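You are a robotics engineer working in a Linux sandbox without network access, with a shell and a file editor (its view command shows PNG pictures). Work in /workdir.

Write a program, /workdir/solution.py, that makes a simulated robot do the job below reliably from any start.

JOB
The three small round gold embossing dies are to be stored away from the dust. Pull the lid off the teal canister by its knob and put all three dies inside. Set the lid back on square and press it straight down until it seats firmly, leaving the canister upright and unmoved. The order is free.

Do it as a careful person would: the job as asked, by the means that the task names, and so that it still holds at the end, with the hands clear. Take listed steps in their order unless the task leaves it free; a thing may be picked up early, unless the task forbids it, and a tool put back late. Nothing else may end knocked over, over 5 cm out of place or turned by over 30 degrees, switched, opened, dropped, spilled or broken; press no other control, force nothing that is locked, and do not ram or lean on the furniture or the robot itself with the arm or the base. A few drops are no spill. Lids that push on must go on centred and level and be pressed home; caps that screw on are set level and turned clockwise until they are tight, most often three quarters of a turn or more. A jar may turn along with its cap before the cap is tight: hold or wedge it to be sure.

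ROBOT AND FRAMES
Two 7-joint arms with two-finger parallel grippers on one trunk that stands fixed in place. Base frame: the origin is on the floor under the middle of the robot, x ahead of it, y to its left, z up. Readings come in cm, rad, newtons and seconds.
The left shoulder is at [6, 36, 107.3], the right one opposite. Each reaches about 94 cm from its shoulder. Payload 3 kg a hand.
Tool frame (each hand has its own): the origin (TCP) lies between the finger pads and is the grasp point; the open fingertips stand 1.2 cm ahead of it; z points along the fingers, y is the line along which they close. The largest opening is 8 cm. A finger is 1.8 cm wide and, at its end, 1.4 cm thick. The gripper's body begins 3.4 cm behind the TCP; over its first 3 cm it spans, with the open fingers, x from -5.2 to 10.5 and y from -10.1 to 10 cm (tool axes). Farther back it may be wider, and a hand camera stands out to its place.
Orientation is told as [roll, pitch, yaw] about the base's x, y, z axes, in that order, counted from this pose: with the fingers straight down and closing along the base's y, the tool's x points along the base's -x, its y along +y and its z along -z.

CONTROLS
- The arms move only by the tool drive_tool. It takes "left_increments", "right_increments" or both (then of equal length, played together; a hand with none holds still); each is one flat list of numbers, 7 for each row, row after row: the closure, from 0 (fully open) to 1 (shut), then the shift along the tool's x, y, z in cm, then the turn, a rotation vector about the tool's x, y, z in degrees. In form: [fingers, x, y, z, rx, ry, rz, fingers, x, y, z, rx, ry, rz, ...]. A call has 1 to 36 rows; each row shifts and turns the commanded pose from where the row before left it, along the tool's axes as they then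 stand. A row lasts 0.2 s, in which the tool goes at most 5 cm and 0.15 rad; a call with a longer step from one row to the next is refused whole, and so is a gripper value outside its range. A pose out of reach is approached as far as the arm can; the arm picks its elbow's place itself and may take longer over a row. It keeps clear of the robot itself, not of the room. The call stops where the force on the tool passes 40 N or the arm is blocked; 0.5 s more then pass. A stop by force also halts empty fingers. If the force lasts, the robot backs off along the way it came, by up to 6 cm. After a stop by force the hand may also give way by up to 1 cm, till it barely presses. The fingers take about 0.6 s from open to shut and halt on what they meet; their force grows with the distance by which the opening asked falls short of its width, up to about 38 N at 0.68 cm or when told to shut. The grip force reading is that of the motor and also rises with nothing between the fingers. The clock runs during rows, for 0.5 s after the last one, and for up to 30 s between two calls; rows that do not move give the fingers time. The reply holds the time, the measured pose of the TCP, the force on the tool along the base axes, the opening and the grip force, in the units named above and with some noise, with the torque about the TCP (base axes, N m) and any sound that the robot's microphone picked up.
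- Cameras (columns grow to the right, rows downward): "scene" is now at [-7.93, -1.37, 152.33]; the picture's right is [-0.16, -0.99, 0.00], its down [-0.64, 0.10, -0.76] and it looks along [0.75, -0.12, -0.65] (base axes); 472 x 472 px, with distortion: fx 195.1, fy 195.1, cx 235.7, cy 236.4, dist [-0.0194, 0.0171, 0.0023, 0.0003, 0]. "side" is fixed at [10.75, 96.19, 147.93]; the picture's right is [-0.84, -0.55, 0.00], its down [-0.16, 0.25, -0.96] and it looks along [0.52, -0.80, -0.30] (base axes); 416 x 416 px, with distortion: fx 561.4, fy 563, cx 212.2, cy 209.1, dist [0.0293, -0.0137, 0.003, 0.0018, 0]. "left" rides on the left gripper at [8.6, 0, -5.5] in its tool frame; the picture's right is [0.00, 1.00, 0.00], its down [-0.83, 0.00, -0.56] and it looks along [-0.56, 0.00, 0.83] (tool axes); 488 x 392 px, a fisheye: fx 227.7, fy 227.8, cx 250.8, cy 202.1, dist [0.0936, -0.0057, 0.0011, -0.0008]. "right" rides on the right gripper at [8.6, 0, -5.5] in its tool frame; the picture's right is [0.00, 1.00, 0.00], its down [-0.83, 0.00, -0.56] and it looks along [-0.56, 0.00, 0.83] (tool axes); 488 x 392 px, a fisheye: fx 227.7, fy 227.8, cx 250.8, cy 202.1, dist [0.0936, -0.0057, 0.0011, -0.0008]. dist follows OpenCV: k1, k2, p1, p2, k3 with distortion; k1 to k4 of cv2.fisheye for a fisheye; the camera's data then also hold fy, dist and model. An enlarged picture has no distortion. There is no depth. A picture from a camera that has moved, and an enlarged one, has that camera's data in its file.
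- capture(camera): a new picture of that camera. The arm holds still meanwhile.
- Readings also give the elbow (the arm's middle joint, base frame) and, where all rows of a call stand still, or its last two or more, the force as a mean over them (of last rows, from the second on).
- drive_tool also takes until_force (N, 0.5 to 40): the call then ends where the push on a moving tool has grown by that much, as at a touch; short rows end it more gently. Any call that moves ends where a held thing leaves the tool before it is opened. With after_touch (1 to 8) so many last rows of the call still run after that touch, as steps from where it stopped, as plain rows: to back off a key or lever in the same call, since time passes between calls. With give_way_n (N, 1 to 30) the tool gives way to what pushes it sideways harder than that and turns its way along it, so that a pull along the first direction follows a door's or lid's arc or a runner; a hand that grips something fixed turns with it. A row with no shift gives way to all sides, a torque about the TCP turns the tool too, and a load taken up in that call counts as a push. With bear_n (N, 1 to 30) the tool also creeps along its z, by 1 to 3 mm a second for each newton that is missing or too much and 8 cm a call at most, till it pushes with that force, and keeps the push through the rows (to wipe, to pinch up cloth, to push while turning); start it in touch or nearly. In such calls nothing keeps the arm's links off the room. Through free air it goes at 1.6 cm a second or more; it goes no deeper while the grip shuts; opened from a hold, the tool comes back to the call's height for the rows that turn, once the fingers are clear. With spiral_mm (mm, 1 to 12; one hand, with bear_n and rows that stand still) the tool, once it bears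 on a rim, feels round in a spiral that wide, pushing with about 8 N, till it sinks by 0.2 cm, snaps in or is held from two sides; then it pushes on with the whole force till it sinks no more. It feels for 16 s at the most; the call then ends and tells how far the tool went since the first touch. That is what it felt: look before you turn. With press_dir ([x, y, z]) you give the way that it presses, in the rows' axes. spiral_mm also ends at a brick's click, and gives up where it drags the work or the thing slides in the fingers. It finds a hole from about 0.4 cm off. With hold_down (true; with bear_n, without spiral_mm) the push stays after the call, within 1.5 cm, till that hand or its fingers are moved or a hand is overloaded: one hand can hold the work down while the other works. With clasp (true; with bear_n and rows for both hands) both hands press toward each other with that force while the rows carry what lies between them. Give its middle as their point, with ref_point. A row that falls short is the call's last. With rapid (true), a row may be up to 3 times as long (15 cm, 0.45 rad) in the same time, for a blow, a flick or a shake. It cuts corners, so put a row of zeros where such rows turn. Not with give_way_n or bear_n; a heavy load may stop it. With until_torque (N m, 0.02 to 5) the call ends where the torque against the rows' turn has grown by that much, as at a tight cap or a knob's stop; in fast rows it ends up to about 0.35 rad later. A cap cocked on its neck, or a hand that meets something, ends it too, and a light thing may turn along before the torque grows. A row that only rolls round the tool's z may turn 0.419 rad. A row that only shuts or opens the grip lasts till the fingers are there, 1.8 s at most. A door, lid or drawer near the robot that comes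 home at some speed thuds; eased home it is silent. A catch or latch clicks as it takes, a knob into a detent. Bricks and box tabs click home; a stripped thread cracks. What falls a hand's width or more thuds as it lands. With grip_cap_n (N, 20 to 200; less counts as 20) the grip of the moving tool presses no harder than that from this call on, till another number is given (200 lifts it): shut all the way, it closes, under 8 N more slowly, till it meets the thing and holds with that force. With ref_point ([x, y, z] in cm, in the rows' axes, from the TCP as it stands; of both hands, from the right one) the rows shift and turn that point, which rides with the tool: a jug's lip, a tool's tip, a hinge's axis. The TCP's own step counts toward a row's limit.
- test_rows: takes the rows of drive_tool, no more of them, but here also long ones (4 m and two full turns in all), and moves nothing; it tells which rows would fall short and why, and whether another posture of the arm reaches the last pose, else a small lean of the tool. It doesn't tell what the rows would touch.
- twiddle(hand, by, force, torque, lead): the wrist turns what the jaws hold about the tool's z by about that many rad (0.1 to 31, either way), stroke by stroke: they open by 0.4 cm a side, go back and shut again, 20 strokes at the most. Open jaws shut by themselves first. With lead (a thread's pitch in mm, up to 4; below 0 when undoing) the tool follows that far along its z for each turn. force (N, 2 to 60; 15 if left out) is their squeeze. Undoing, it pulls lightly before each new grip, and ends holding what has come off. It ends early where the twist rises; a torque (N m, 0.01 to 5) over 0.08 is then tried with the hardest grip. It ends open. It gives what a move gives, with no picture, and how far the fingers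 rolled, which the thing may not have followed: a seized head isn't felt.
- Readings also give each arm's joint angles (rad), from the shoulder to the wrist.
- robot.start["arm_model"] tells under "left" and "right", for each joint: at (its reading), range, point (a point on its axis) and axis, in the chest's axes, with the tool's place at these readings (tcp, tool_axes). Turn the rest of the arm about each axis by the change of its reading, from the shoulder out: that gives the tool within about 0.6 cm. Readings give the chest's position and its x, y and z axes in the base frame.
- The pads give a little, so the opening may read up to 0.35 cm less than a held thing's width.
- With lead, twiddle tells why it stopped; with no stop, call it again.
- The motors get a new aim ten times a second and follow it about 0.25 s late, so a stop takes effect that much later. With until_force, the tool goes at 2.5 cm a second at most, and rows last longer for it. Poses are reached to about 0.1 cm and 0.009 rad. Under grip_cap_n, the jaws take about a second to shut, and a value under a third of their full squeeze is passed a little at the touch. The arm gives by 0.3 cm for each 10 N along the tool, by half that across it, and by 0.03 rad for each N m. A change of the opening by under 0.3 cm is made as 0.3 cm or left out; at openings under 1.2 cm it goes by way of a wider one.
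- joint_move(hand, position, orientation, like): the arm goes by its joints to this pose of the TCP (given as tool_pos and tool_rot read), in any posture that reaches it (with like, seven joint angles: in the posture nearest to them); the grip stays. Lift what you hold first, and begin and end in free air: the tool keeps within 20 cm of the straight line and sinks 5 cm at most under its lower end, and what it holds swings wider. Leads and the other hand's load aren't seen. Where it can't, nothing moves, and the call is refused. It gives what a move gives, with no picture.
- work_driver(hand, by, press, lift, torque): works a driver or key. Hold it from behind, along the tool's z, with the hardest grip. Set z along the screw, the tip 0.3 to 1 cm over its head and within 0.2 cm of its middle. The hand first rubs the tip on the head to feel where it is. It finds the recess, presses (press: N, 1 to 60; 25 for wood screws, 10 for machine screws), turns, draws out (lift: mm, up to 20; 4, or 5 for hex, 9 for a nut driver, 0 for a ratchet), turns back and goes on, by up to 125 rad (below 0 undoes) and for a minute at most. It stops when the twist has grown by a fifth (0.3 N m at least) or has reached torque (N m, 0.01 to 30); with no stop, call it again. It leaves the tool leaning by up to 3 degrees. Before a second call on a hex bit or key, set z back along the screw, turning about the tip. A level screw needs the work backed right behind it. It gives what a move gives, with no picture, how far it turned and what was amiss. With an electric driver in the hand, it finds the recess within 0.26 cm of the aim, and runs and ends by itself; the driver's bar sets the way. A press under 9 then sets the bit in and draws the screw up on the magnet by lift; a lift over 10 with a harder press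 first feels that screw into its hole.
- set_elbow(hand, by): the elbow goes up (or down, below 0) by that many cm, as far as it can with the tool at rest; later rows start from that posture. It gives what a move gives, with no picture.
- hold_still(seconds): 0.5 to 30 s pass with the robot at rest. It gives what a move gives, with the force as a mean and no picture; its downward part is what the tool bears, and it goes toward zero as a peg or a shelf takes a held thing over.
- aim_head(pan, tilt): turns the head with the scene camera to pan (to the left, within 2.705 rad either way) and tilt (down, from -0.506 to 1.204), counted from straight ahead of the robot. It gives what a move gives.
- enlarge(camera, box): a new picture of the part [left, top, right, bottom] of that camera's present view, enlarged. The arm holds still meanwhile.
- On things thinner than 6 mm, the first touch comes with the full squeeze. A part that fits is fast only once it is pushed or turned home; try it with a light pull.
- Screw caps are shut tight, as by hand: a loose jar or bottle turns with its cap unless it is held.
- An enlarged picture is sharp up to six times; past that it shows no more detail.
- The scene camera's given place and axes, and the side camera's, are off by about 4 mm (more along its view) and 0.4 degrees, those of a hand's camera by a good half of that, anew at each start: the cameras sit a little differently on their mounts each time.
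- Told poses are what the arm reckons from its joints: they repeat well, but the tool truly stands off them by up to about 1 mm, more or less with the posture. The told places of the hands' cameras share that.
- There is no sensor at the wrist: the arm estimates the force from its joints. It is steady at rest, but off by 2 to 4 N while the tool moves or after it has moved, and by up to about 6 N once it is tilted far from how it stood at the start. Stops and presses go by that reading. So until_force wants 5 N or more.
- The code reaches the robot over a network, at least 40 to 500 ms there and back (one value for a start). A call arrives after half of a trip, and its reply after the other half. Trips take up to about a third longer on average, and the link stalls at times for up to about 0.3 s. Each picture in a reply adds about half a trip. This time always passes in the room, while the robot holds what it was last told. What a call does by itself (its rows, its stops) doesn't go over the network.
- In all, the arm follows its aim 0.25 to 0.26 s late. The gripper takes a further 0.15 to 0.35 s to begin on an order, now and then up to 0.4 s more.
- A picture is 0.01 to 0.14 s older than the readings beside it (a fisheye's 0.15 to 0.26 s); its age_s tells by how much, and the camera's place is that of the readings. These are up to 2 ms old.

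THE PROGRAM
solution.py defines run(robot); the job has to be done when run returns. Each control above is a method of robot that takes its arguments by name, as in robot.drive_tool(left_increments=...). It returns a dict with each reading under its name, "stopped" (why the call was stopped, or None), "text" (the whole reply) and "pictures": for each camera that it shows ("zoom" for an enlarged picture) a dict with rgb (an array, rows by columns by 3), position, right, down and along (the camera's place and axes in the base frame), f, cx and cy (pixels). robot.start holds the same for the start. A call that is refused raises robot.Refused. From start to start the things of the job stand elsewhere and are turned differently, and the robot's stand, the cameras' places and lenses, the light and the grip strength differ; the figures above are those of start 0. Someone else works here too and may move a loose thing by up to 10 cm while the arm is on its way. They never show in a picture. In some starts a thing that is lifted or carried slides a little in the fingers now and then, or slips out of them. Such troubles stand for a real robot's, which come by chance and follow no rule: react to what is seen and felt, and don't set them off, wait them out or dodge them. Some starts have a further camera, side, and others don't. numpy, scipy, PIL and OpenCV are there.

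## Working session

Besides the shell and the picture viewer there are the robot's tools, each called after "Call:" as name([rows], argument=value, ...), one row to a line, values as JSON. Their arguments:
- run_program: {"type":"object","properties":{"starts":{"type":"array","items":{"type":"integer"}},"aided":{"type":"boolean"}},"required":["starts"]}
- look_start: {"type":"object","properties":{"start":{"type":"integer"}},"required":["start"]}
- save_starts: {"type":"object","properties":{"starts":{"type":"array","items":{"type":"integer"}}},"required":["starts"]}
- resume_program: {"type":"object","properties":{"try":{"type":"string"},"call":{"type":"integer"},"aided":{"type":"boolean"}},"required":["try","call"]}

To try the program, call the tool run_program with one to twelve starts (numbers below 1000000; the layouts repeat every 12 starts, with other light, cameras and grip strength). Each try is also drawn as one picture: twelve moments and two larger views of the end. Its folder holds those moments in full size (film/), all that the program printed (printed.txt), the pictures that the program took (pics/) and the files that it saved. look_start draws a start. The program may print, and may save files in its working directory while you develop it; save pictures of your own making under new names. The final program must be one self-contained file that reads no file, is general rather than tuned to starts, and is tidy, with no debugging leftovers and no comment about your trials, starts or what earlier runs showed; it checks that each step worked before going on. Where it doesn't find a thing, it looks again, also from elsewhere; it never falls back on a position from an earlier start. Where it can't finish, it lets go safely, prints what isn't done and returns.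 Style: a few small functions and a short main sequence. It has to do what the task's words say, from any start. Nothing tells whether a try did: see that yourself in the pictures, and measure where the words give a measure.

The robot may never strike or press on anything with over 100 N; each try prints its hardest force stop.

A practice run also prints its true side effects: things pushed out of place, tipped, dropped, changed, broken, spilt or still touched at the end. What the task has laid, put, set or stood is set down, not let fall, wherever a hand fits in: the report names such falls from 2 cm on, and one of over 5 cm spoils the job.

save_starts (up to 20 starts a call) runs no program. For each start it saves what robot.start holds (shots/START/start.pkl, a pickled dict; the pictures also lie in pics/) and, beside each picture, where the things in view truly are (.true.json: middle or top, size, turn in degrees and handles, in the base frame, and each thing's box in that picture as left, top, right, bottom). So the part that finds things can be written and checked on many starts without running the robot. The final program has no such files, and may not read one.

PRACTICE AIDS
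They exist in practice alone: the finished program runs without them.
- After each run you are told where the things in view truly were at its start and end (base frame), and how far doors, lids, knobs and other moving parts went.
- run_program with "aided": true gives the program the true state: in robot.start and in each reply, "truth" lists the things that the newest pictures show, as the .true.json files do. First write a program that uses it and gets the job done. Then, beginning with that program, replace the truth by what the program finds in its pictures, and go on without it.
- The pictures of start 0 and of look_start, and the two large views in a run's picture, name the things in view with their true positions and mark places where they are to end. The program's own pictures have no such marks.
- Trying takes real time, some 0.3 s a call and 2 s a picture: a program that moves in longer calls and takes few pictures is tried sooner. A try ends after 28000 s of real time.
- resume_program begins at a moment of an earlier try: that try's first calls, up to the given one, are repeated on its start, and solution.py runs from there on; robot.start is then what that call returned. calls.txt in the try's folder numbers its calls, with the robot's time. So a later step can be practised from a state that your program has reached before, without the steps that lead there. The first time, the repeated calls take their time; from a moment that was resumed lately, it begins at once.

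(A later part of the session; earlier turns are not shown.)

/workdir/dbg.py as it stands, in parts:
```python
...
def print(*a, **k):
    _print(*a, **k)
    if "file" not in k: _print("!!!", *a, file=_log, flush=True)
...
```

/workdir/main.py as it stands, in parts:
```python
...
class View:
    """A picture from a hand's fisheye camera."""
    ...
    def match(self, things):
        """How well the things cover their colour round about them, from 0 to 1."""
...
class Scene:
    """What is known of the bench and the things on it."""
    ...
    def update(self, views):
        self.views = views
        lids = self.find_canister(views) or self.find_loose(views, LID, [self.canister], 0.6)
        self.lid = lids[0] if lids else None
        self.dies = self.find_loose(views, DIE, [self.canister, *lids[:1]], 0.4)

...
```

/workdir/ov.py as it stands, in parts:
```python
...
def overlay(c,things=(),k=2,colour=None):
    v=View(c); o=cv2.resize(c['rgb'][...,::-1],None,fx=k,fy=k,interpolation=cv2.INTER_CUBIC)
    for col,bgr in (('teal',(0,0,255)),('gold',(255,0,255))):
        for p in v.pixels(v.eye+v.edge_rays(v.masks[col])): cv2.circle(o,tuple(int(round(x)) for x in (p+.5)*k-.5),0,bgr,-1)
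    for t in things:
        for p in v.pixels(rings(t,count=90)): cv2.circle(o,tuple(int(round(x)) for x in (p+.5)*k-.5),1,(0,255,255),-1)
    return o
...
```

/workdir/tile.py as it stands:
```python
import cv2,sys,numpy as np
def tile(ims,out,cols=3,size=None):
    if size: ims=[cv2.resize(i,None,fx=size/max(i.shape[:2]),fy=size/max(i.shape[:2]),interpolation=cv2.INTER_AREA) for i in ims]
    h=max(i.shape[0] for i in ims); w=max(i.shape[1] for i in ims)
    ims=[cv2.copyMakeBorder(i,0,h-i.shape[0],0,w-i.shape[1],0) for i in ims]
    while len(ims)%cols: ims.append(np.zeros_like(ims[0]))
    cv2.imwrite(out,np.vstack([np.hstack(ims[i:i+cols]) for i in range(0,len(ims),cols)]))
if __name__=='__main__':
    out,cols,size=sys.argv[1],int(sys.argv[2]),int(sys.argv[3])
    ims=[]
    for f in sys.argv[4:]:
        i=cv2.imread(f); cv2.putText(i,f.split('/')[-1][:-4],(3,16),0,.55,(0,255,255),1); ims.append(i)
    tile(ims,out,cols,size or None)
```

```bash
cd /workdir && sed -n 380,800p main.py
```

```text
    if pair is None or min(pair[0].score, pair[1].score) < 0:
        raise Trouble(f"no hand has the room and reach for {what}")
    return pair


def knob(lid):
    return lid.place + KNOB_GRIP * lid.axis


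def lid_grips(scene, goals):
    """Grips for taking the lid and for putting it at one of the goals (lid, merit), and that goal."""
    here, there = scene.obstacles(LID), scene.obstacles(LID, *[CANISTER] * (not scene.lid_is_on()))
    pairs = []
    for hand in SIDES:
        for lean in LEANS[:-1]:
            take = best_grip(scene, hand, knob(scene.lid), scene.lid.axis, lean, here)
            for goal, merit in goals if take.score > 0 else []:
                put = best_grip(scene, hand, knob(goal), goal.axis, lean, there)
                pairs.append((take, put._replace(score=put.score * merit), goal))
    return best_pair(pairs, "the lid")


def parking_goals(scene):
    """Where the lid may wait: with room, beside the canister and away from the dies."""
    goals = []
    for place, room in scene.free_spots():
        away = min([np.linalg.norm(die.place - place) for die in scene.dies] + [17])
        offset = abs(place - scene.canister.place)
        merit = 1 - (10 - min(room, 10)) / 12 - (17 - away) / 20 - offset[0] / 80 - offset[1] / 200
        goals.append((Thing(LID, place, UP), max(merit, 0.05)))
    return sorted(goals, key=lambda goal: -goal[1])[:40]


def die_hold(scene, die):
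    """Where to hold a die, the yaws that do and its width there: by the stem, or across the disc if toppled."""
    if die.axis[2] > 0.9:
        return die.place + STEM_GRIP * UP, None, 1.2
    middle = rings(die, DIE.body).mean(axis=0)
    return np.r_[middle[:2], max(middle[2], scene.level + 1.8)], [np.degrees(np.arctan2(*die.axis[1::-1]))], 4.0


def release_point(canister, axes, width):
    """The grasp point as deep in the canister's mouth as the hand goes."""
    lean = np.radians(degrees_between(-axes[:, 2], canister.axis))
    return canister.place - canister.axis * min((2.7 - 5.3 * np.sin(lean)) / np.cos(lean), 3.2 - 0.6 * width)


def die_grips(scene, dies, hands=SIDES):
    """Grips for taking one of the dies and for putting it into the canister, and that die."""
    here, there, canister = scene.obstacles(), scene.obstacles(CANISTER), scene.canister
    pairs = []
    for hand in hands:
        puts = [best_grip(scene, hand, canister.place, canister.axis, lean, there) for lean in LEANS]
        for die in dies:
            place, yaws, _ = die_hold(scene, die)
            takes = [best_grip(scene, hand, place, UP, lean, here, yaws) for lean in LEANS]
            pairs.append((*[max(grips, key=lambda grip: grip.score) for grips in (takes, puts)], die))
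    return best_pair(pairs, "a die")


# ---------------------------------------------------------------- moving

class Arm:
    """One arm with its gripper and camera."""

    def __init__(self, robot, hand):
        self.robot, self.hand = robot, hand
        self.closure = 0.0
        self.held_width = None
        self.sounds = []
        self.mount = np.zeros(3)
        self.read(robot.start)

    def read(self, reply):
        self.place = np.array(reply[self.hand + "_tool_pos"], float)
        self.axes = Rotation.from_euler("xyz", reply[self.hand + "_tool_rot"]).as_matrix() @ FINGERS_DOWN
        self.width = reply[self.hand + "_grip_width"]
        if self.held_width and self.width < self.held_width / 2:
            self.held_width = None
            raise Trouble("the load slipped out of the fingers")

    def listen(self, reply):
        self.sounds += re.findall("pop|snap", " ".join(re.findall("heard.*", reply["text"])))
        return reply

    def look(self):
        picture = self.listen(self.robot.capture(camera=self.hand))["pictures"][self.hand]
        return View(picture, self.axes @ self.mount)

    def calibrate(self, views):
        """Correct the camera's place on its mount, and the views, by where they show the open finger pads."""
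        def misses(shift, edge_sets):
            pads = [self.place + (PAD * [1, side, 1] - shift) @ self.axes.T for side in (-1, 1)]
            return [np.min([views[-1].beyond(pad, rays) for pad in pads], axis=0) for rays in edge_sets]

        black = np.all([view.masks["black"] for view in views], axis=0)
        shift = settle(misses, [views[-1].edge_rays(black)], np.full(3, 4.0), 4)
        self.mount += shift
        for view in views:
            view.eye += self.axes @ shift

    def drive(self, steps, **options):
        rows = [float(value) for step in [*steps, np.zeros(6)] for value in (self.closure, *step)]
        reply = self.listen(self.robot.drive_tool(**{self.hand + "_increments": rows}, **options))
        self.read(reply)
        return reply["stopped"]

    def move(self, place, axes=None, step=4.0, touch=None):
        """Go straight to the pose. With touch, stop at that force, and tell whether it came."""
        axes = self.axes if axes is None else axes
        if stretch(self.hand, place, axes) > REACH + 0.8:
            raise Trouble("the place is out of reach")
        shift, turn = (place - self.place) @ self.axes, Rotation.from_matrix(self.axes.T @ axes).as_rotvec()
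        count = min(int(max(np.linalg.norm(shift) / step, np.linalg.norm(turn) / 0.12)) + 1, 35)
        steps = [np.r_[Rotation.from_rotvec(-turn * i / count).apply(shift), np.degrees(turn)] / count
                 for i in range(count)]
        stopped = self.drive(steps, **({"until_force": touch} if touch else {}))
        if not touch and (stopped or np.linalg.norm(place - self.place) > 1):
            raise Trouble("the arm did not get there")
        return bool(stopped)

    def open_to(self, width):
        self.held_width, self.closure = None, 1 - width / 8
        self.drive([np.zeros(6)] * 2)

    def grasp(self, width):
        """Shut the fingers on something that should be about that wide."""
        self.closure = 1.0
        self.drive([np.zeros(6)] * 4)
        if abs(self.width - width) > 0.5:
            self.open_to(min(width + 1.5, 8))
            raise Trouble("the fingers missed")
        self.held_width = self.width

    def go_home(self, place=HOME):
        place = np.array(place) * [1, SIDES[self.hand], 1]
        if np.linalg.norm(place - self.place) > 0.5:
            self.move(place, tool_axes(0, 8))


# ---------------------------------------------------------------- the job

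class Job:
    def __init__(self, robot):
        self.arms = {hand: Arm(robot, hand) for hand in SIDES}
        self.scene = None
        self.taken_from = None
        self.stored = 0

    def look_from(self, outlook):
        for arm in self.arms.values():
            arm.go_home(outlook)
        return [arm.look() for arm in self.arms.values()]

    def study_bench(self):
        for x, y, z in OUTLOOKS:
            pairs = list(zip(self.look_from((x, y + 8, z)), self.look_from((x, y, z))))
            for arm, pair in zip(self.arms.values(), pairs):
                arm.calibrate(pair)
            try:
                self.scene = Scene(pairs)
                return
            except Trouble:
                continue
        raise Trouble("the canister is not in sight")

    def survey(self, wanted=lambda scene: True):
        """Look the bench over, from one outlook after another, till the wanted thing is seen."""
        seen = False
        for outlook in OUTLOOKS:
            try:
                self.scene.update(self.look_from(outlook))
                seen = wanted(self.scene)
            except Trouble:
                continue
            if seen:
                break
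        for arm in self.arms.values():
            arm.go_home()
        return seen

    def hover(self, arm, place, axes):
        arm.move(standoff(self.scene, place, axes), axes)

    def withdraw(self):
        """Put back whatever is still held and bring both hands clear."""
        for arm in self.arms.values():
            if arm.held_width:
                place, axes = self.taken_from
                self.hover(arm, arm.place, arm.axes)
                self.hover(arm, place, axes)
                arm.move(place + 2 * UP)
                arm.move(place - 0.3 * UP, step=0.2, touch=8)
                arm.open_to(arm.width + 1.5)
            if self.scene and arm.place[2] < self.scene.canister.place[2] + 7:
                self.hover(arm, arm.place, arm.axes)
            arm.closure = 0.0
            arm.go_home()

    def attempt(self, step):
        """Carry out a step, starting it afresh after any trouble; tells whether it worked."""
        for _ in range(TRIES):
            try:
                step()
                self.withdraw()
                return True
            except Trouble as trouble:
                print(f"{step.__name__}: {trouble}")
                self.withdraw()
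        return False

    def take(self, arm, place, axes, width):
        arm.move(place, axes, step=0.2, touch=8)
        arm.grasp(width)
        self.taken_from = arm.place, arm.axes

    def take_lid(self, grip):
        """Grasp the knob and raise the lid clear of what it lay on; returns the lid as held."""
        arm, lid = self.arms[grip.hand], self.scene.lid
        relative = tipped(lid.axis).T @ grip.axes
        arm.closure = 0.3
        for gap in (max(10, np.linalg.norm(standoff(self.scene, knob(lid), grip.axes) - knob(lid))), 4):
            axes = tipped(lid.axis) @ relative
            arm.move(knob(lid) - gap * axes[:, 2], axes)
            lid = self.scene.look_at_lid(arm.look())
        self.take(arm, knob(lid), tipped(lid.axis) @ relative, 2.0)
        held = Thing(LID, (lid.place - arm.place) @ arm.axes * [1, 0, 1], lid.axis @ arm.axes)
        start = arm.place
        arm.move(start + 1.8 * lid.axis, step=0.6)
        arm.move(start + LID_LIFT * UP)
        return arm, held

    def open_canister(self):
        if not self.survey():
            raise Trouble("the canister is not in sight")
        if not self.scene.lid_is_on():
            return
        take, put, goal = lid_grips(self.scene, parking_goals(self.scene))
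        arm, held = self.take_lid(take)
        canister, lid = fit([arm.look()], [self.scene.canister, in_base(arm, held)])
        if canister.place[2] > self.scene.canister.place[2] + 2:
            raise Trouble("the lid did not come off")
        held = in_hand(arm, lid)
        place, axes = pose_for(held, goal, put.axes)
        self.hover(arm, place, axes)
        self.scene.lid = goal
        arm.move(place + 1.5 * UP)
        if not arm.move(place - 1.2 * UP, step=0.2, touch=7):
            raise Trouble("the lid did not reach the bench")
        arm.open_to(4.5)

    def store_die(self):
        scene = self.scene
        if not self.survey(lambda scene: scene.dies):
            raise Trouble("no die is in sight")
        take, _, die = die_grips(scene, scene.dies)
        arm = self.arms[take.hand]
        self.hover(arm, die_hold(scene, die)[0], take.axes)
        take, put, die = die_grips(scene, [scene.look_at_die(arm.look(), die)], [take.hand])
        place, _, width = die_hold(scene, die)
        arm.closure = 1 - (width + 2) / 8
        self.hover(arm, place, take.axes)
        arm.move(place - 3.5 * take.axes[:, 2])
        self.take(arm, die_hold(scene, scene.look_at_die(arm.look(), die))[0], take.axes, width)
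        self.hover(arm, arm.place, arm.axes)
        for _ in range(TRIES):
            self.hover(arm, release_point(scene.canister, put.axes, width), put.axes)
            if self.canister_stays(arm):
                arm.move(release_point(scene.canister, put.axes, width) - 1.5 * put.axes[:, 2], step=2)
                arm.move(release_point(scene.canister, put.axes, width), step=0.4, touch=8)
                if self.canister_stays(arm):
                    arm.open_to(width + 1.3)
                    self.stored += 1
                    return
                self.hover(arm, arm.place, arm.axes)
        raise Trouble("the canister does not stay put")

    def canister_stays(self, arm):
        """Look at the open canister again; tells whether it is where it was."""
        view, before = arm.look(), self.scene.canister
        self.scene.canister, = fit([view], [before])
        if view.match([self.scene.canister]) < 0.7:
            self.scene.find_canister([other.look() for other in self.arms.values() if other is not arm])
        return np.linalg.norm(self.scene.canister.place - before.place) < 1

    def align_lid(self, arm, held):
        """Bring the held lid square and right above the rim; returns it as held."""
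        scene = self.scene
        for _ in range(TRIES):
            seat = scene.canister._replace(shape=LID)
            arm.move(*pose_for(held, seat._replace(place=seat.place + LID_LIFT * UP), arm.axes))
            view = arm.look()
            canister, lid = fit([view], [scene.canister, in_base(arm, held)])
            held = in_hand(arm, lid)
            if view.match([canister, lid]) < 0.8:
                scene.find_canister([other.look() for other in self.arms.values() if other is not arm], [lid])
                continue
            scene.canister = canister
            if np.linalg.norm((lid.place - canister.place)[:2]) < 0.5 and degrees_between(lid.axis, canister.axis) < 3:
                return held
        raise Trouble("the lid cannot be lined up with the canister")

    def close_canister(self):
        scene = self.scene
        if not self.survey(lambda scene: scene.lid):
            raise Trouble("the lid is not in sight")
        take, put, _ = lid_grips(scene, [(scene.canister._replace(shape=LID), 1)])
        arm, held = self.take_lid(take)
        if not scene.lid_is_on():
            self.hover(arm, arm.place, arm.axes)
            self.hover(arm, knob(scene.canister), put.axes)
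        held = self.align_lid(arm, held)
        seat, axes = pose_for(held, scene.canister, arm.axes)
        axis = scene.canister.axis
        arm.move(seat + 2.2 * axis, axes, step=1)
        arm.sounds.clear()
        for force in (8, 20, 34):
            arm.move(seat - 1.5 * axis, axes, step=0.12, touch=force)
            if "snap" in arm.sounds or (arm.place - seat) @ axis > 0.8:
                break
        arm.open_to(4.5)
        arm.move(arm.place - 8 * arm.axes[:, 2])
        scene.lid = scene.canister._replace(shape=LID)
        lid = scene.look_at_lid(arm.look())
        if arm.sounds[-1:] != ["snap"] or degrees_between(lid.axis, scene.canister.axis) > 6:
            raise Trouble("the lid did not seat")


def in_hand(arm, thing):
    return Thing(thing.shape, (thing.place - arm.place) @ arm.axes, thing.axis @ arm.axes)


def in_base(arm, held):
    return Thing(held.shape, arm.place + arm.axes @ held.place, arm.axes @ held.axis)


def pose_for(held, goal, axes):
    """The tool pose, turned as little as may be from those axes, that brings the held thing to the goal."""
    axes = Rotation.align_vectors([goal.axis], [axes @ held.axis])[0].as_matrix() @ axes
    return goal.place - axes @ held.place, axes


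def run(robot):
    job = Job(robot)
    closed = False
    try:
        job.study_bench()
        if job.attempt(job.open_canister):
            while job.stored < DIE_COUNT and job.attempt(job.store_die):
                pass
            closed = job.attempt(job.close_canister)
    except (Trouble, robot.Refused) as trouble:
        print(f"Stopped: {trouble}")
    if job.stored < DIE_COUNT:
        print(f"Not done: only {job.stored} of {DIE_COUNT} dies were put into the canister.")
    if not closed:
        print("Not done: the lid was not pressed home.")
```

```bash
cd /workdir && cat dbg.py && cat t8.py && cat ov.py && cat lib0.py && ls runs
```

```text
# ---- development logging
import sys, pickle, traceback
np.set_printoptions(precision=2, suppress=True, linewidth=200)
_log = open("log.txt", "w")
_views = []
_truth = {}
def _p(*a):
    print(*a, file=_log, flush=True)
def _where():
    return ">".join(f.name for f in traceback.extract_stack()[:-2] if f.name not in ("run", "_run", "attempt", "drive", "<module>", "<listcomp>") and "solution" in f.filename)
class _Spy:
    def __init__(s, r): s._r = r; s.start = r.start; s.Refused = r.Refused; s.n = 0
    def __getattr__(s, name):
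        def call(**k):
            out = getattr(s._r, name)(**k); s.n += 1
            h = k.get("camera") or k.get("hand") or ("left" if "left_increments" in k else "right")
            extra = [x[:170] for x in out["text"].split("\n") if not x.startswith(("t:", "left_", "right_", "chest", "head pan", "left joints", "right joints", "pictur", "camera", "stops so far")) and x]
            if name == "capture":
                _views.append({**out["pictures"][h], "truth": out.get("truth"), "n": s.n, "where": _where()})
                T = [(t["name"][-3:], t["centre"], t["tilt"]) for t in out.get("truth") or [] if t["name"] in ("lid", "canister", "embossing die")]
                _p(s.n, "", h[0], _where(), f"view{len(_views)-1}", T, [x for x in extra if x.startswith("heard")])
            else:
                _p(s.n, out["t"], h[0], _where(), out[h + "_tool_pos"], np.degrees(out[h + "_tool_rot"]).round().tolist(), "F", out[h + "_wrist_force"], "w", out[h + "_grip_width"], "q4", round(out[h + "_joint angles"][3], 2), extra or "")
            return out
        return call
_fit = fit
def fit(views, things, *a, **k):
    out = _fit(views, things, *a, **k)
    w = _where()
    if not any(x in w for x in ("find_", "update")) and not (things[0].shape is DIE and abs(things[0].axis[2] - .0) < 1e-6 or abs(things[0].axis[2] + .7314) < 1e-3):
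        _p("      fit", *[f"{t.shape.name} {t.place} {np.degrees(t.axis[:2]).round(1)}" for t in out], f"m={views[0].match(out):.2f}")
    return out
_update = Scene.update
_look = Arm.look
def _lk(self):
    v = _look(self); _views[-1]["position"] = v.eye; return v
Arm.look = _lk
_cal = Arm.calibrate
def _cl(self, views):
    _cal(self, views); _p("      mount", self.hand, self.mount)
Arm.calibrate = _cl
def _upd(self, views):
    _update(self, views)
    _p("      scene", round(self.level, 2), self.canister.place, np.degrees(self.canister.axis[:2]).round(1), "lid", self.lid and self.lid.place, "dies", *[d.place[:2] for d in self.dies])
Scene.update = _upd
_print = print
def print(*a, **k):
    _print(*a, **k)
    if "file" not in k: _print("!!!", *a, file=_log, flush=True)
_run = run
def run(robot):
    try:
        _run(_Spy(robot))
    finally:
        pickle.dump(_views, open("views.pkl", "wb"))
import pickle,time,sys
from main import *
from tile import tile
np.set_printoptions(precision=1,suppress=True,linewidth=200)
def g(x):
    e=Rotation.from_matrix(x.axes@FINGERS_DOWN).as_euler('xyz',degrees=True); return f"{x.hand[0]} y{e[2]:.0f} l{-e[1]:.0f} s{x.score:.1f}"
ims=[]
for s in range(24,36):
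    D=pickle.load(open(f'runs/004_start{s}/data.pkl','rb')); t=time.time()
    V={k:View(D[k]) for k in ('l0','l1','r0','r1')}
    sc=Scene([(V['l1'],V['l0']),(V['r1'],V['r0'])]); sc.update(sc.views); c=sc.canister.place
    a,b,goal=lid_grips(sc,parking_goals(sc)); out=[s,c[:2],'LID',g(a),'>',g(b),(goal.place-c)[:2]]
    sc.lid=goal
    for d in sc.dies:
        try: a,b,_=die_grips(sc,[d]); out+=['|',(d.place-c)[:2],g(a),'>',g(b)]
        except Trouble: out+=['| x']
    print(*out,f"{time.time()-t:.1f}s")
    if s in(24,27,31,32):
        vs=sc.views;G=grid(sc.level); o=vs[0].sample(vs[0].rgb,G); o[:,360:]=vs[1].sample(vs[1].rgb,G)[:,360:]; o=o[...,::-1].copy()
        for p in sorted(sc.obstacles(CANISTER,DIE),key=lambda p:p[2]): cv2.circle(o,(int((90-p[1])/CELL),int((170-p[0])/CELL)),2,cv2.applyColorMap(np.uint8([[np.clip((p[2]-90)*9,0,255)]]),cv2.COLORMAP_TURBO)[0,0].tolist(),-1)
        ims.append(o[200:520,100:660])
tile(ims,'v/a.png',2)
import pickle,sys
from main import *
from tile import tile
def overlay(c,things=(),k=2,colour=None):
    v=View(c); o=cv2.resize(c['rgb'][...,::-1],None,fx=k,fy=k,interpolation=cv2.INTER_CUBIC)
    for col,bgr in (('teal',(0,0,255)),('gold',(255,0,255))):
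        for p in v.pixels(v.eye+v.edge_rays(v.masks[col])): cv2.circle(o,tuple(int(round(x)) for x in (p+.5)*k-.5),0,bgr,-1)
    for t in things:
        for p in v.pixels(rings(t,count=90)): cv2.circle(o,tuple(int(round(x)) for x in (p+.5)*k-.5),1,(0,255,255),-1)
    return o
if __name__=='__main__':
    V=pickle.load(open(f'runs/{sys.argv[1]}/views.pkl','rb'))
    ims=[overlay(V[int(i)]) for i in sys.argv[2:]]
    tile(ims,'v/a.png',min(len(ims),2 if len(ims)<5 else 3),640 if len(ims)<5 else 460)
import numpy as np, cv2, pickle
from scipy.spatial.transform import Rotation as Rot
DOWN=np.diag([-1.,1,-1])
def ori(yaw,lean): return Rot.from_euler('yz',[-lean,yaw],degrees=True).as_matrix()@DOWN
class Bot:
    def __init__(s,robot):
        s.r=robot; s.last=robot.start; s.grip={h:(0. if robot.start[h+'_grip_width']>7.9 else 1.) for h in('left','right')}; s.n=0
    def pose(s,h):
        return np.array(s.last[h+'_tool_pos'],float), Rot.from_euler('xyz',s.last[h+'_tool_rot']).as_matrix()@DOWN
    def note(s,h,tag=''):
        l=s.last
        print(f"[{tag}] t={l['t']} {h} p={l[h+'_tool_pos']} r={np.round(np.degrees(l[h+'_tool_rot']),1).tolist()} F={l[h+'_wrist_force']} T={l[h+'_wrist_torque']} w={l[h+'_grip_width']} g={l[h+'_finger_force']} q4={l[h+'_joint angles'][3]} stop={l['stopped']}")
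        extra=[x for x in l['text'].split('\n') if not x.startswith(('t:','left_','right_','chest','head','left joints','right joints'))]
        if extra: print('    ',extra)
    def truth(s,names=('canister','lid','embossing die')):
        for t in s.last.get('truth',[]) if not isinstance(s.last.get('truth'),dict) else s.last['truth']['things']:
            if t['name'] in names: print('     T',t['name'],t['centre'],t['yaw'],t['tilt'],t['foot_top_z'],t.get('handles',''))
    def drive(s,h,rows,tag='',**k):
        for i in range(0,len(rows),36):
            s.last=s.r.drive_tool(**{h+'_increments':[float(x) for r in rows[i:i+36] for x in r]},**k)
            if s.last['stopped']: break
        s.note(h,tag); return s.last
    def move(s,h,p,R=None,step=3.,turn=0.1,grip=None,tag='',**k):
        p0,R0=s.pose(h); R=R0 if R is None else R
        if grip is not None: s.grip[h]=grip
        rv=Rot.from_matrix(R0.T@R).as_rotvec(); d=np.array(p)-p0
        n=int(max(1,np.ceil(np.linalg.norm(d)/step),np.ceil(np.linalg.norm(rv)/turn)))
        rows=[[s.grip[h],*((R0@Rot.from_rotvec(rv*i/n).as_matrix()).T@d/n),*np.degrees(rv/n)] for i in range(n)]
        return s.drive(h,rows,tag,**k)
    def jaws(s,h,g,n=4,**k):
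        s.grip[h]=g; return s.drive(h,[[g,0,0,0,0,0,0]]*n,'jaws',**k)
    def cap(s,cam):
        r=s.r.capture(camera=cam); s.last={**s.last,**r}; return r['pictures'][cam]
    def zoom(s,cam,box):
        r=s.r.enlarge(camera=cam,box=[int(b) for b in box]); s.last={**s.last,**r}; return r['pictures']['zoom']
def project(c,P):
    P=np.atleast_2d(P)-c['position']; X=np.stack([P@c['right'],P@c['down'],P@c['along']],-1)
    d=c.get('dist'); K=np.array([[c['f'],0,c['cx']],[0,c.get('fy',c['f']),c['cy']],[0,0,1.]])
    if c.get('model')=='fisheye':
        r=np.hypot(X[:,0],X[:,1])+1e-12; th=np.arctan2(r,X[:,2]); td=th*(1+d[0]*th**2+d[1]*th**4+d[2]*th**6+d[3]*th**8)
        return np.stack([K[0,0]*td*X[:,0]/r+K[0,2],K[1,1]*td*X[:,1]/r+K[1,2]],-1)
    return cv2.projectPoints(X,np.zeros(3),np.zeros(3),K,np.zeros(5) if d is None else np.array(d,float))[0][:,0]
def box_at(c,P,half):
    u,v=project(c,P)[0]; h,w=c['rgb'].shape[:2]
    u=np.clip(u,half,w-half); v=np.clip(v,half,h-half)
    return [u-half,v-half,u+half,v+half]
002_start1
003_start1
004_start24
004_start25
004_start26
004_start27
004_start28
004_start29
004_start30
004_start31
004_start32
004_start33
004_start34
004_start35
005_start25
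006_start25
007_start30
008_start26
009_start25
010_start30
011_start26
011_start27
012_start27
013_start26
014_start26
```

```bash
cd /workdir && python3 t8.py 2>&1 | cut -c1-260; ls runs/014_start26; head -c 3500 runs/014_start26/log.txt
```

```text
24 [81.1 -1.7] LID r y26 l21 s10.0 > r y10 l15 s9.3 [  0.9 -20.3] | [ 6.7 22.3] l y-41 l22 s7.5 > l y-28 l28 s10.3 | [-12.4  -4.7] r y25 l8 s11.0 > r y26 l21 s10.5 | [-6. 18.] l y-31 l-0 s11.9 > l y-28 l28 s10.3 | x | x | [-9.3 62.8] l y21 l-0 s11.9 > l y-28 l
25 [71.  -7.2] LID r y24 l7 s12.2 > r y7 l-0 s10.4 [  1.  -20.8] | [-12.8 -10.5] r y19 l-0 s12.0 > r y24 l7 s12.2 | [-4.7 15.8] l y-55 l-0 s11.4 > l y-19 l15 s11.0 | [-16.3  10.2] r y54 l-0 s11.1 > r y24 l7 s12.2 | x | x | [-7.5 63.4] l y19 l-0 s12.0 > l y-19 
26 [ 71.4 -12. ] LID r y20 l7 s12.3 > r y30 l-0 s10.6 [  2.6 -24. ] | [-10.4  -7.3] r y32 l8 s11.1 > r y20 l7 s12.3 | [ 2.6 14.2] l y-71 l8 s9.0 > l y-22 l22 s10.4 | [-13.6  11. ] r y-11 l-0 s11.0 > r y20 l7 s12.3 | x | x | x | [-8.9 63.7] l y16 l-0 s12.1 > l 
27 [76.5  3.3] LID l y-25 l15 s11.5 > l y14 l8 s8.3 [-0.5 50.7] | [-14.2 -19. ] r y20 l-0 s11.9 > r y30 l21 s10.8 | [-14.5   6.9] l y-25 l-0 s11.8 > l y-10 l15 s11.3 | [-3.1 14.4] l y-60 l-0 s11.6 > l y-10 l15 s11.3 | x | x 2.8s
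28 [ 76.3 -12.1] LID r y19 l7 s12.4 > r y2 l-0 s9.9 [  1.7 -21.9] | [-15.5  -8.8] r y15 l-0 s12.1 > r y19 l7 s12.4 | [-11.2   4.5] r y-19 l8 s9.8 > r y19 l7 s12.4 | [-2.  20.8] r y-12 l22 s8.9 > r y19 l7 s12.4 | x | x 2.9s
29 [ 76.4 -11.9] LID r y19 l7 s12.4 > r y47 l-0 s10.6 [  1.6 -22.1] | [-5.3 23.3] l y-21 l-0 s11.9 > l y-37 l36 s9.4 | [-14.4  -1.6] r y22 l-0 s11.7 > r y19 l7 s12.4 | [-15.   15.1] r y35 l-0 s11.4 > r y19 l7 s12.4 | x | x | x | x | [-6.8 63. ] l y13 l-0 s12.2
30 [81.3 -1.8] LID r y26 l21 s10.0 > r y10 l15 s8.9 [  0.7 -20.2] | [-16.2  -7.3] r y24 l-0 s11.8 > r y10 l37 s9.5 | [-8.  15.1] l y-34 l-0 s11.8 > l y-28 l28 s9.8 | [-5.7 24.1] l y-11 l-0 s12.2 > l y-28 l28 s9.8 | x | x | [-8.4 63.4] l y21 l-0 s11.9 > l y-28 
31 [71.1  2.9] LID l y-12 l15 s11.3 > l y-4 l8 s8.6 [12.9 27.1] | [ -9.7 -19.2] r y20 l-0 s11.9 > r y31 l6 s12.0 | [-13.1   3.1] l y-15 l-0 s10.9 > l y-12 l7 s11.9 | [-3.1 13.3] l y-78 l-0 s10.9 > l y-12 l7 s11.9 | x | x | x | [-3.  63.4] l y26 l-0 s11.7 > l y
32 [ 76.4 -17.1] LID r y15 l7 s12.5 > r y13 l-0 s10.8 [  1.6 -20.9] | [-18.9  -7.1] r y13 l-0 s12.1 > r y15 l7 s12.5 | [-14.5   5.6] r y-6 l-0 s11.5 > r y15 l7 s12.5 | [-6.5 12.5] r y-49 l-0 s10.5 > r y15 l7 s12.5 | x | x | [-23.8  67.7] l y17 l-0 s12.0 > l y-
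33 [81.3 -1.9] LID r y26 l21 s10.1 > r y7 l15 s9.2 [  2.7 -24.1] | [-15.5  14.8] l y-21 l-0 s11.9 > l y-28 l28 s10.3 | [-3.7 23.5] l y-11 l-0 s11.7 > l y-28 l28 s10.3 | [-10.2  -7.1] r y23 l8 s10.4 > r y25 l21 s10.5 | x | x | [-5.1 63.1] l y20 l8 s11.2 > l y-2
34 [71.5  3. ] LID r y1 l7 s10.6 > r y15 l-0 s10.2 [  0.5 -21. ] | [-17.6 -15.7] r y26 l-0 s11.7 > r y1 l15 s11.0 | [-4.4 13.5] l y-63 l-0 s11.4 > l y-12 l7 s11.3 | [-10.3   4.7] l y-27 l8 s9.6 > l y-12 l7 s11.3 | x | x | [-7.6 63.1] l y28 l-0 s11.7 > l y-12 l
35 [81.3 -7. ] LID r y22 l21 s11.0 > r y19 l15 s9.7 [  2.7 -23. ] | [-19.4  15.4] r y38 l-0 s11.3 > r y22 l21 s10.9 | [-5.4 25.3] l y-14 l-0 s12.1 > l y-32 l35 s9.3 | [-11.4  -6.1] r y20 l8 s11.1 > r y22 l21 s10.9 | x | [-10.3  63.7] l y18 l-0 s12.0 > l y-32 l
calls.txt
film
film.png
log.txt
pics
printed.txt
solution.py
views.pkl
1 2.2 l study_bench>look_from>go_home>move [52.03, 42.05, 126.03] [-0.0, -8.0, 0.0] F [-0.4, -0.9, -1.0] w 8.0 q4 2.01 
2 4.1 r study_bench>look_from>go_home>move [51.97, -42.04, 126.02] [0.0, -8.0, 0.0] F [-1.6, 0.8, -1.0] w 8.0 q4 2.02 
3  l study_bench>look_from>look view0 [('ter', [72.2, -11.8, 97.3], 7), ('die', [74.0, 2.4, 91.3], 0), ('die', [60.6, -19.3, 91.3], 0), ('die', [57.2, -1.2, 91.3], 0), ('lid', [71.3, -11.8, 104.8], 7)] []
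4  r study_bench>look_from>look view1 [('ter', [72.2, -11.8, 97.3], 7), ('die', [74.0, 2.4, 91.3], 0), ('die', [60.6, -19.3, 91.3], 0), ('die', [57.2, -1.2, 91.3], 0), ('lid', [71.3, -11.8, 104.8], 7)] []
5 6.1 l study_bench>look_from>go_home>move [51.99, 33.91, 125.92] [0.0, -8.0, -0.0] F [-0.5, 1.7, -0.5] w 8.0 q4 2.04 
6 7.5 r study_bench>look_from>go_home>move [52.01, -33.9, 125.93] [-0.0, -8.0, -0.0] F [-2.4, -0.6, -0.8] w 8.0 q4 2.04 
7  l study_bench>look_from>look view2 [('ter', [72.2, -11.8, 97.3], 7), ('die', [74.0, 2.4, 91.3], 0), ('die', [60.6, -19.3, 91.3], 0), ('die', [57.2, -1.2, 91.3], 0), ('lid', [71.3, -11.8, 104.8], 7)] []
8  r study_bench>look_from>look view3 [('ter', [72.2, -11.8, 97.3], 7), ('die', [74.0, 2.4, 91.3], 0), ('die', [60.6, -19.3, 91.3], 0), ('die', [57.2, -1.2, 91.3], 0), ('lid', [71.3, -11.8, 104.8], 7)] []
9  l open_canister>survey>look_from>look view4 [('ter', [72.2, -11.8, 97.3], 7), ('die', [74.0, 2.4, 91.3], 0), ('die', [60.6, -19.3, 91.3], 0), ('die', [57.2, -1.2, 91.3], 0), ('lid', [71.3, -11.8, 104.8], 7)] []
10  r open_canister>survey>look_from>look view5 [('ter', [72.2, -11.8, 97.3], 7), ('die', [74.0, 2.4, 91.3], 0), ('die', [60.6, -19.3, 91.3], 0), ('die', [57.2, -1.2, 91.3], 0), ('lid', [71.3, -11.8, 104.8], 7)] []
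      scene 89.84 [ 71.3  -12.21 103.93] [-7.7 -1. ] lid [ 71.3  -12.21 103.93] dies [57.1  -1.69] [ 61.34 -19.13] [73.99  1.84] [ 95.52 -17.32] [99.11  0.71]
11 14.0 r open_canister>take_lid>move [69.59, -12.47, 116.62] [-2.0, -8.0, 20.0] F [-2.0, 0.8, -0.8] w 5.6 q4 1.47 
12  r open_canister>take_lid>look view6 [('ter', [72.2, -11.8, 97.3], 7), ('die', [74.0, 2.4, 91.3], 0), ('die', [60.6, -19.3, 91.3], 0), ('die', [57.2, -1.2, 91.3], 0), ('lid', [71.3, -11.8, 104.8], 7)] []
      fit canister [ 71.44 -12.21 103.83] [-8.4 -2.5] lid [ 71.77 -11.64 103.7 ] [-7.1 -0. ] m=0.98
13 15.7 r open_canister>take_lid>move [70.87, -11.59, 110.47] [-2.0, -6.0, 20.0] F [-3.3, 2.3, -2.3] w 5.6 q4 1.51 
14  r open_canister>take_lid>look view7 [('ter', [72.2, -11.8, 97.3], 7), ('die', [74.0, 2.4, 91.3], 0), ('die', [60.6, -19.3, 91.3], 0), ('die', [57.2, -1.2, 91.3], 0), ('lid', [71.3, -11.8, 104.8], 7)] []
      fit canister [ 71.47 -12.23 103.84] [-8.4 -2.6] lid [ 71.83 -11.64 103.63] [-7.4  0.4] m=0.98
15 19.7 r open_canister>take_lid>take>move [71.47, -11.57, 106.43] [-3.0, -7.0, 20.0] F [-1.4, 0.2, -1.5] w 5.6 q4 1.55 
16 21.9 r open_canister>take_lid>take>grasp [71.48, -11.59, 106.5] [-3.0, -7.0, 20.0] F [-3.3, 1.1, -0.3] w 2.02 q4 1.55 
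17 23.6 r open_canister>take_lid>move [71.26, -11.59, 108.2] [-3.0, -7.0, 20.0] F [-1.5, 0.0, -2.3] w 2.02 q4 1.53 ['heard: pop']
18 24.7 r open_canister>take_lid>move [71.46, -11.54, 111.56] [-3.0, -7.0, 20.0] F [-1.7, 1.9, -2.5] w 2.02 q4 1.46 
19  r open_canister>look view8 [('ter', [72.3, -11.9, 97.3], 7), ('die', [74.0, 2.4, 91.3], 0), ('die', [60.6, -19.3, 91.3], 0), ('die', [57.2, -1.2, 91.3], 0), ('lid', [71.3, -11.7, 109.9], 8)] []
      fit canister [ 71.89 -11.88 103.72] [-7.1  0.1] lid [ 71.75 -11.56 108.8 
```

```bash
cd /workdir && cat > t11.py <<'E'
import pickle,sys
from main import *
from ov import overlay
from tile import tile
np.set_printoptions(precision=1,suppress=True,linewidth=200)
ims=[]
for s in range(24,36):
    D=pickle.load(open(f'runs/004_start{s}/data.pkl','rb'))
    V={k:View(D[k]) for k in ('l0','l1','r0','r1')}
    sc=Scene([(V['l1'],V['l0']),(V['r1'],V['r0'])]); sc.update(sc.views)
    print(s,*[f"{d.place[:2]} {V['l0'].match([d]):.2f} {V['r0'].match([d]):.2f} |" for d in sc.dies])
    if s in (24,32):
        ims+=[overlay(D['l0'],sc.dies),overlay(D['r0'],sc.dies)]
tile(ims,'v/a.png',2,900)
E
python3 t11.py; cat tile.py
```

```text
24 [87.7 20.6] 0.80 0.56 | [68.7 -6.4] 0.79 0.55 | [75.1 16.2] 0.79 0.56 | [107.5  -3. ] 0.65 0.00 | [122.2  86.8] 0.43 0.00 | [71.8 61.1] 0.41 0.00 |
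25 [ 58.1 -17.7] 0.58 0.89 | [66.2  8.5] 0.85 0.68 | [54.7  2.9] 0.84 0.59 | [94.7 -9.5] 0.64 0.00 | [96.5  4.5] 0.00 0.56 | [63.5 56.2] 0.44 0.00 | [113.8  82.6] 0.41 0.69 |
26 [ 61.  -19.4] 0.56 0.84 | [74.   2.2] 0.82 0.60 | [57.7 -1.1] 0.48 0.80 | [ 94.9 -15.3] 0.61 0.00 | [97.  -1.7] 0.00 0.55 | [114.2  51. ] 0.51 0.00 | [62.5 51.7] 0.42 0.00 |
27 [ 62.3 -15.7] 0.78 0.87 | [62.  10.2] 0.87 0.78 | [73.4 17.7] 0.83 0.73 | [123.  82.] 0.69 0.00 | [101.9   3.4] 0.65 0.00 |
28 [ 60.8 -20.9] 0.67 0.90 | [65.1 -7.6] 0.58 0.84 | [74.3  8.7] 0.57 0.84 | [100.8 -14.9] 0.59 0.00 | [118.6  51. ] 0.56 0.36 |
29 [71.1 11.4] 0.83 0.67 | [ 62.  -13.5] 0.74 0.83 | [61.4  3.2] 0.81 0.68 | [101.5 -15.4] 0.59 0.00 | [81.9 95.7] 0.57 0.00 | [117.5  77.5] 0.45 0.00 | [120.5  51.3] 0.44 0.00 | [69.6 51.1] 0.44 0.00 |
30 [65.1 -9.1] 0.82 0.71 | [73.3 13.3] 0.71 0.79 | [75.6 22.4] 0.79 0.65 | [108.   -3.2] 0.64 0.00 | [122.3  88.2] 0.44 0.00 | [73.  61.6] 0.41 0.00 |
31 [ 61.4 -16.3] 0.61 0.87 | [58.   5.9] 0.44 0.83 | [68.  16.2] 0.45 0.82 | [94.8  2.9] 0.63 0.00 | [96.  16.5] 0.00 0.53 | [  85.1 -112.7] 0.00 0.48 | [68.1 66.3] 0.40 0.00 |
32 [ 57.4 -24.1] 0.65 0.87 | [ 61.9 -11.5] 0.62 0.79 | [69.8 -4.6] 0.75 0.46 | [101.9 -22.3] 0.59 0.00 | [103.2  -8.3] 0.00 0.50 | [52.5 50.6] 0.45 0.00 |
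33 [65.8 12.9] 0.67 0.84 | [77.5 21.5] 0.71 0.83 | [71.1 -9. ] 0.69 0.83 | [107.3  -2.9] 0.68 0.00 | [121.1  87.4] 0.54 0.00 | [76.2 61.2] 0.41 0.00 |
34 [ 53.9 -12.7] 0.70 0.88 | [67.1 16.5] 0.69 0.83 | [61.1  7.8] 0.71 0.83 | [95.5  2.9] 0.66 0.00 | [  85.7 -112.6] 0.00 0.57 | [63.9 66.2] 0.53 0.00 | [95.5 15.9] 0.00 0.53 | [113.2  91.9] 0.45 0.00 |
35 [61.9  8.4] 0.81 0.58 | [75.9 18.2] 0.58 0.79 | [ 69.9 -13.1] 0.78 0.67 | [106.7  -8.8] 0.62 0.00 | [71.  56.7] 0.43 0.00 |
import cv2,sys,numpy as np
def tile(ims,out,cols=3,size=None):
    if size: ims=[cv2.resize(i,None,fx=size/max(i.shape[:2]),fy=size/max(i.shape[:2]),interpolation=cv2.INTER_AREA) for i in ims]
    h=max(i.shape[0] for i in ims); w=max(i.shape[1] for i in ims)
    ims=[cv2.copyMakeBorder(i,0,h-i.shape[0],0,w-i.shape[1],0) for i in ims]
    while len(ims)%cols: ims.append(np.zeros_like(ims[0]))
    cv2.imwrite(out,np.vstack([np.hstack(ims[i:i+cols]) for i in range(0,len(ims),cols)]))
if __name__=='__main__':
    out,cols,size=sys.argv[1],int(sys.argv[2]),int(sys.argv[3])
    ims=[]
    for f in sys.argv[4:]:
        i=cv2.imread(f); cv2.putText(i,f.split('/')[-1][:-4],(3,16),0,.55,(0,255,255),1); ims.append(i)
    tile(ims,out,cols,size or None)
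```

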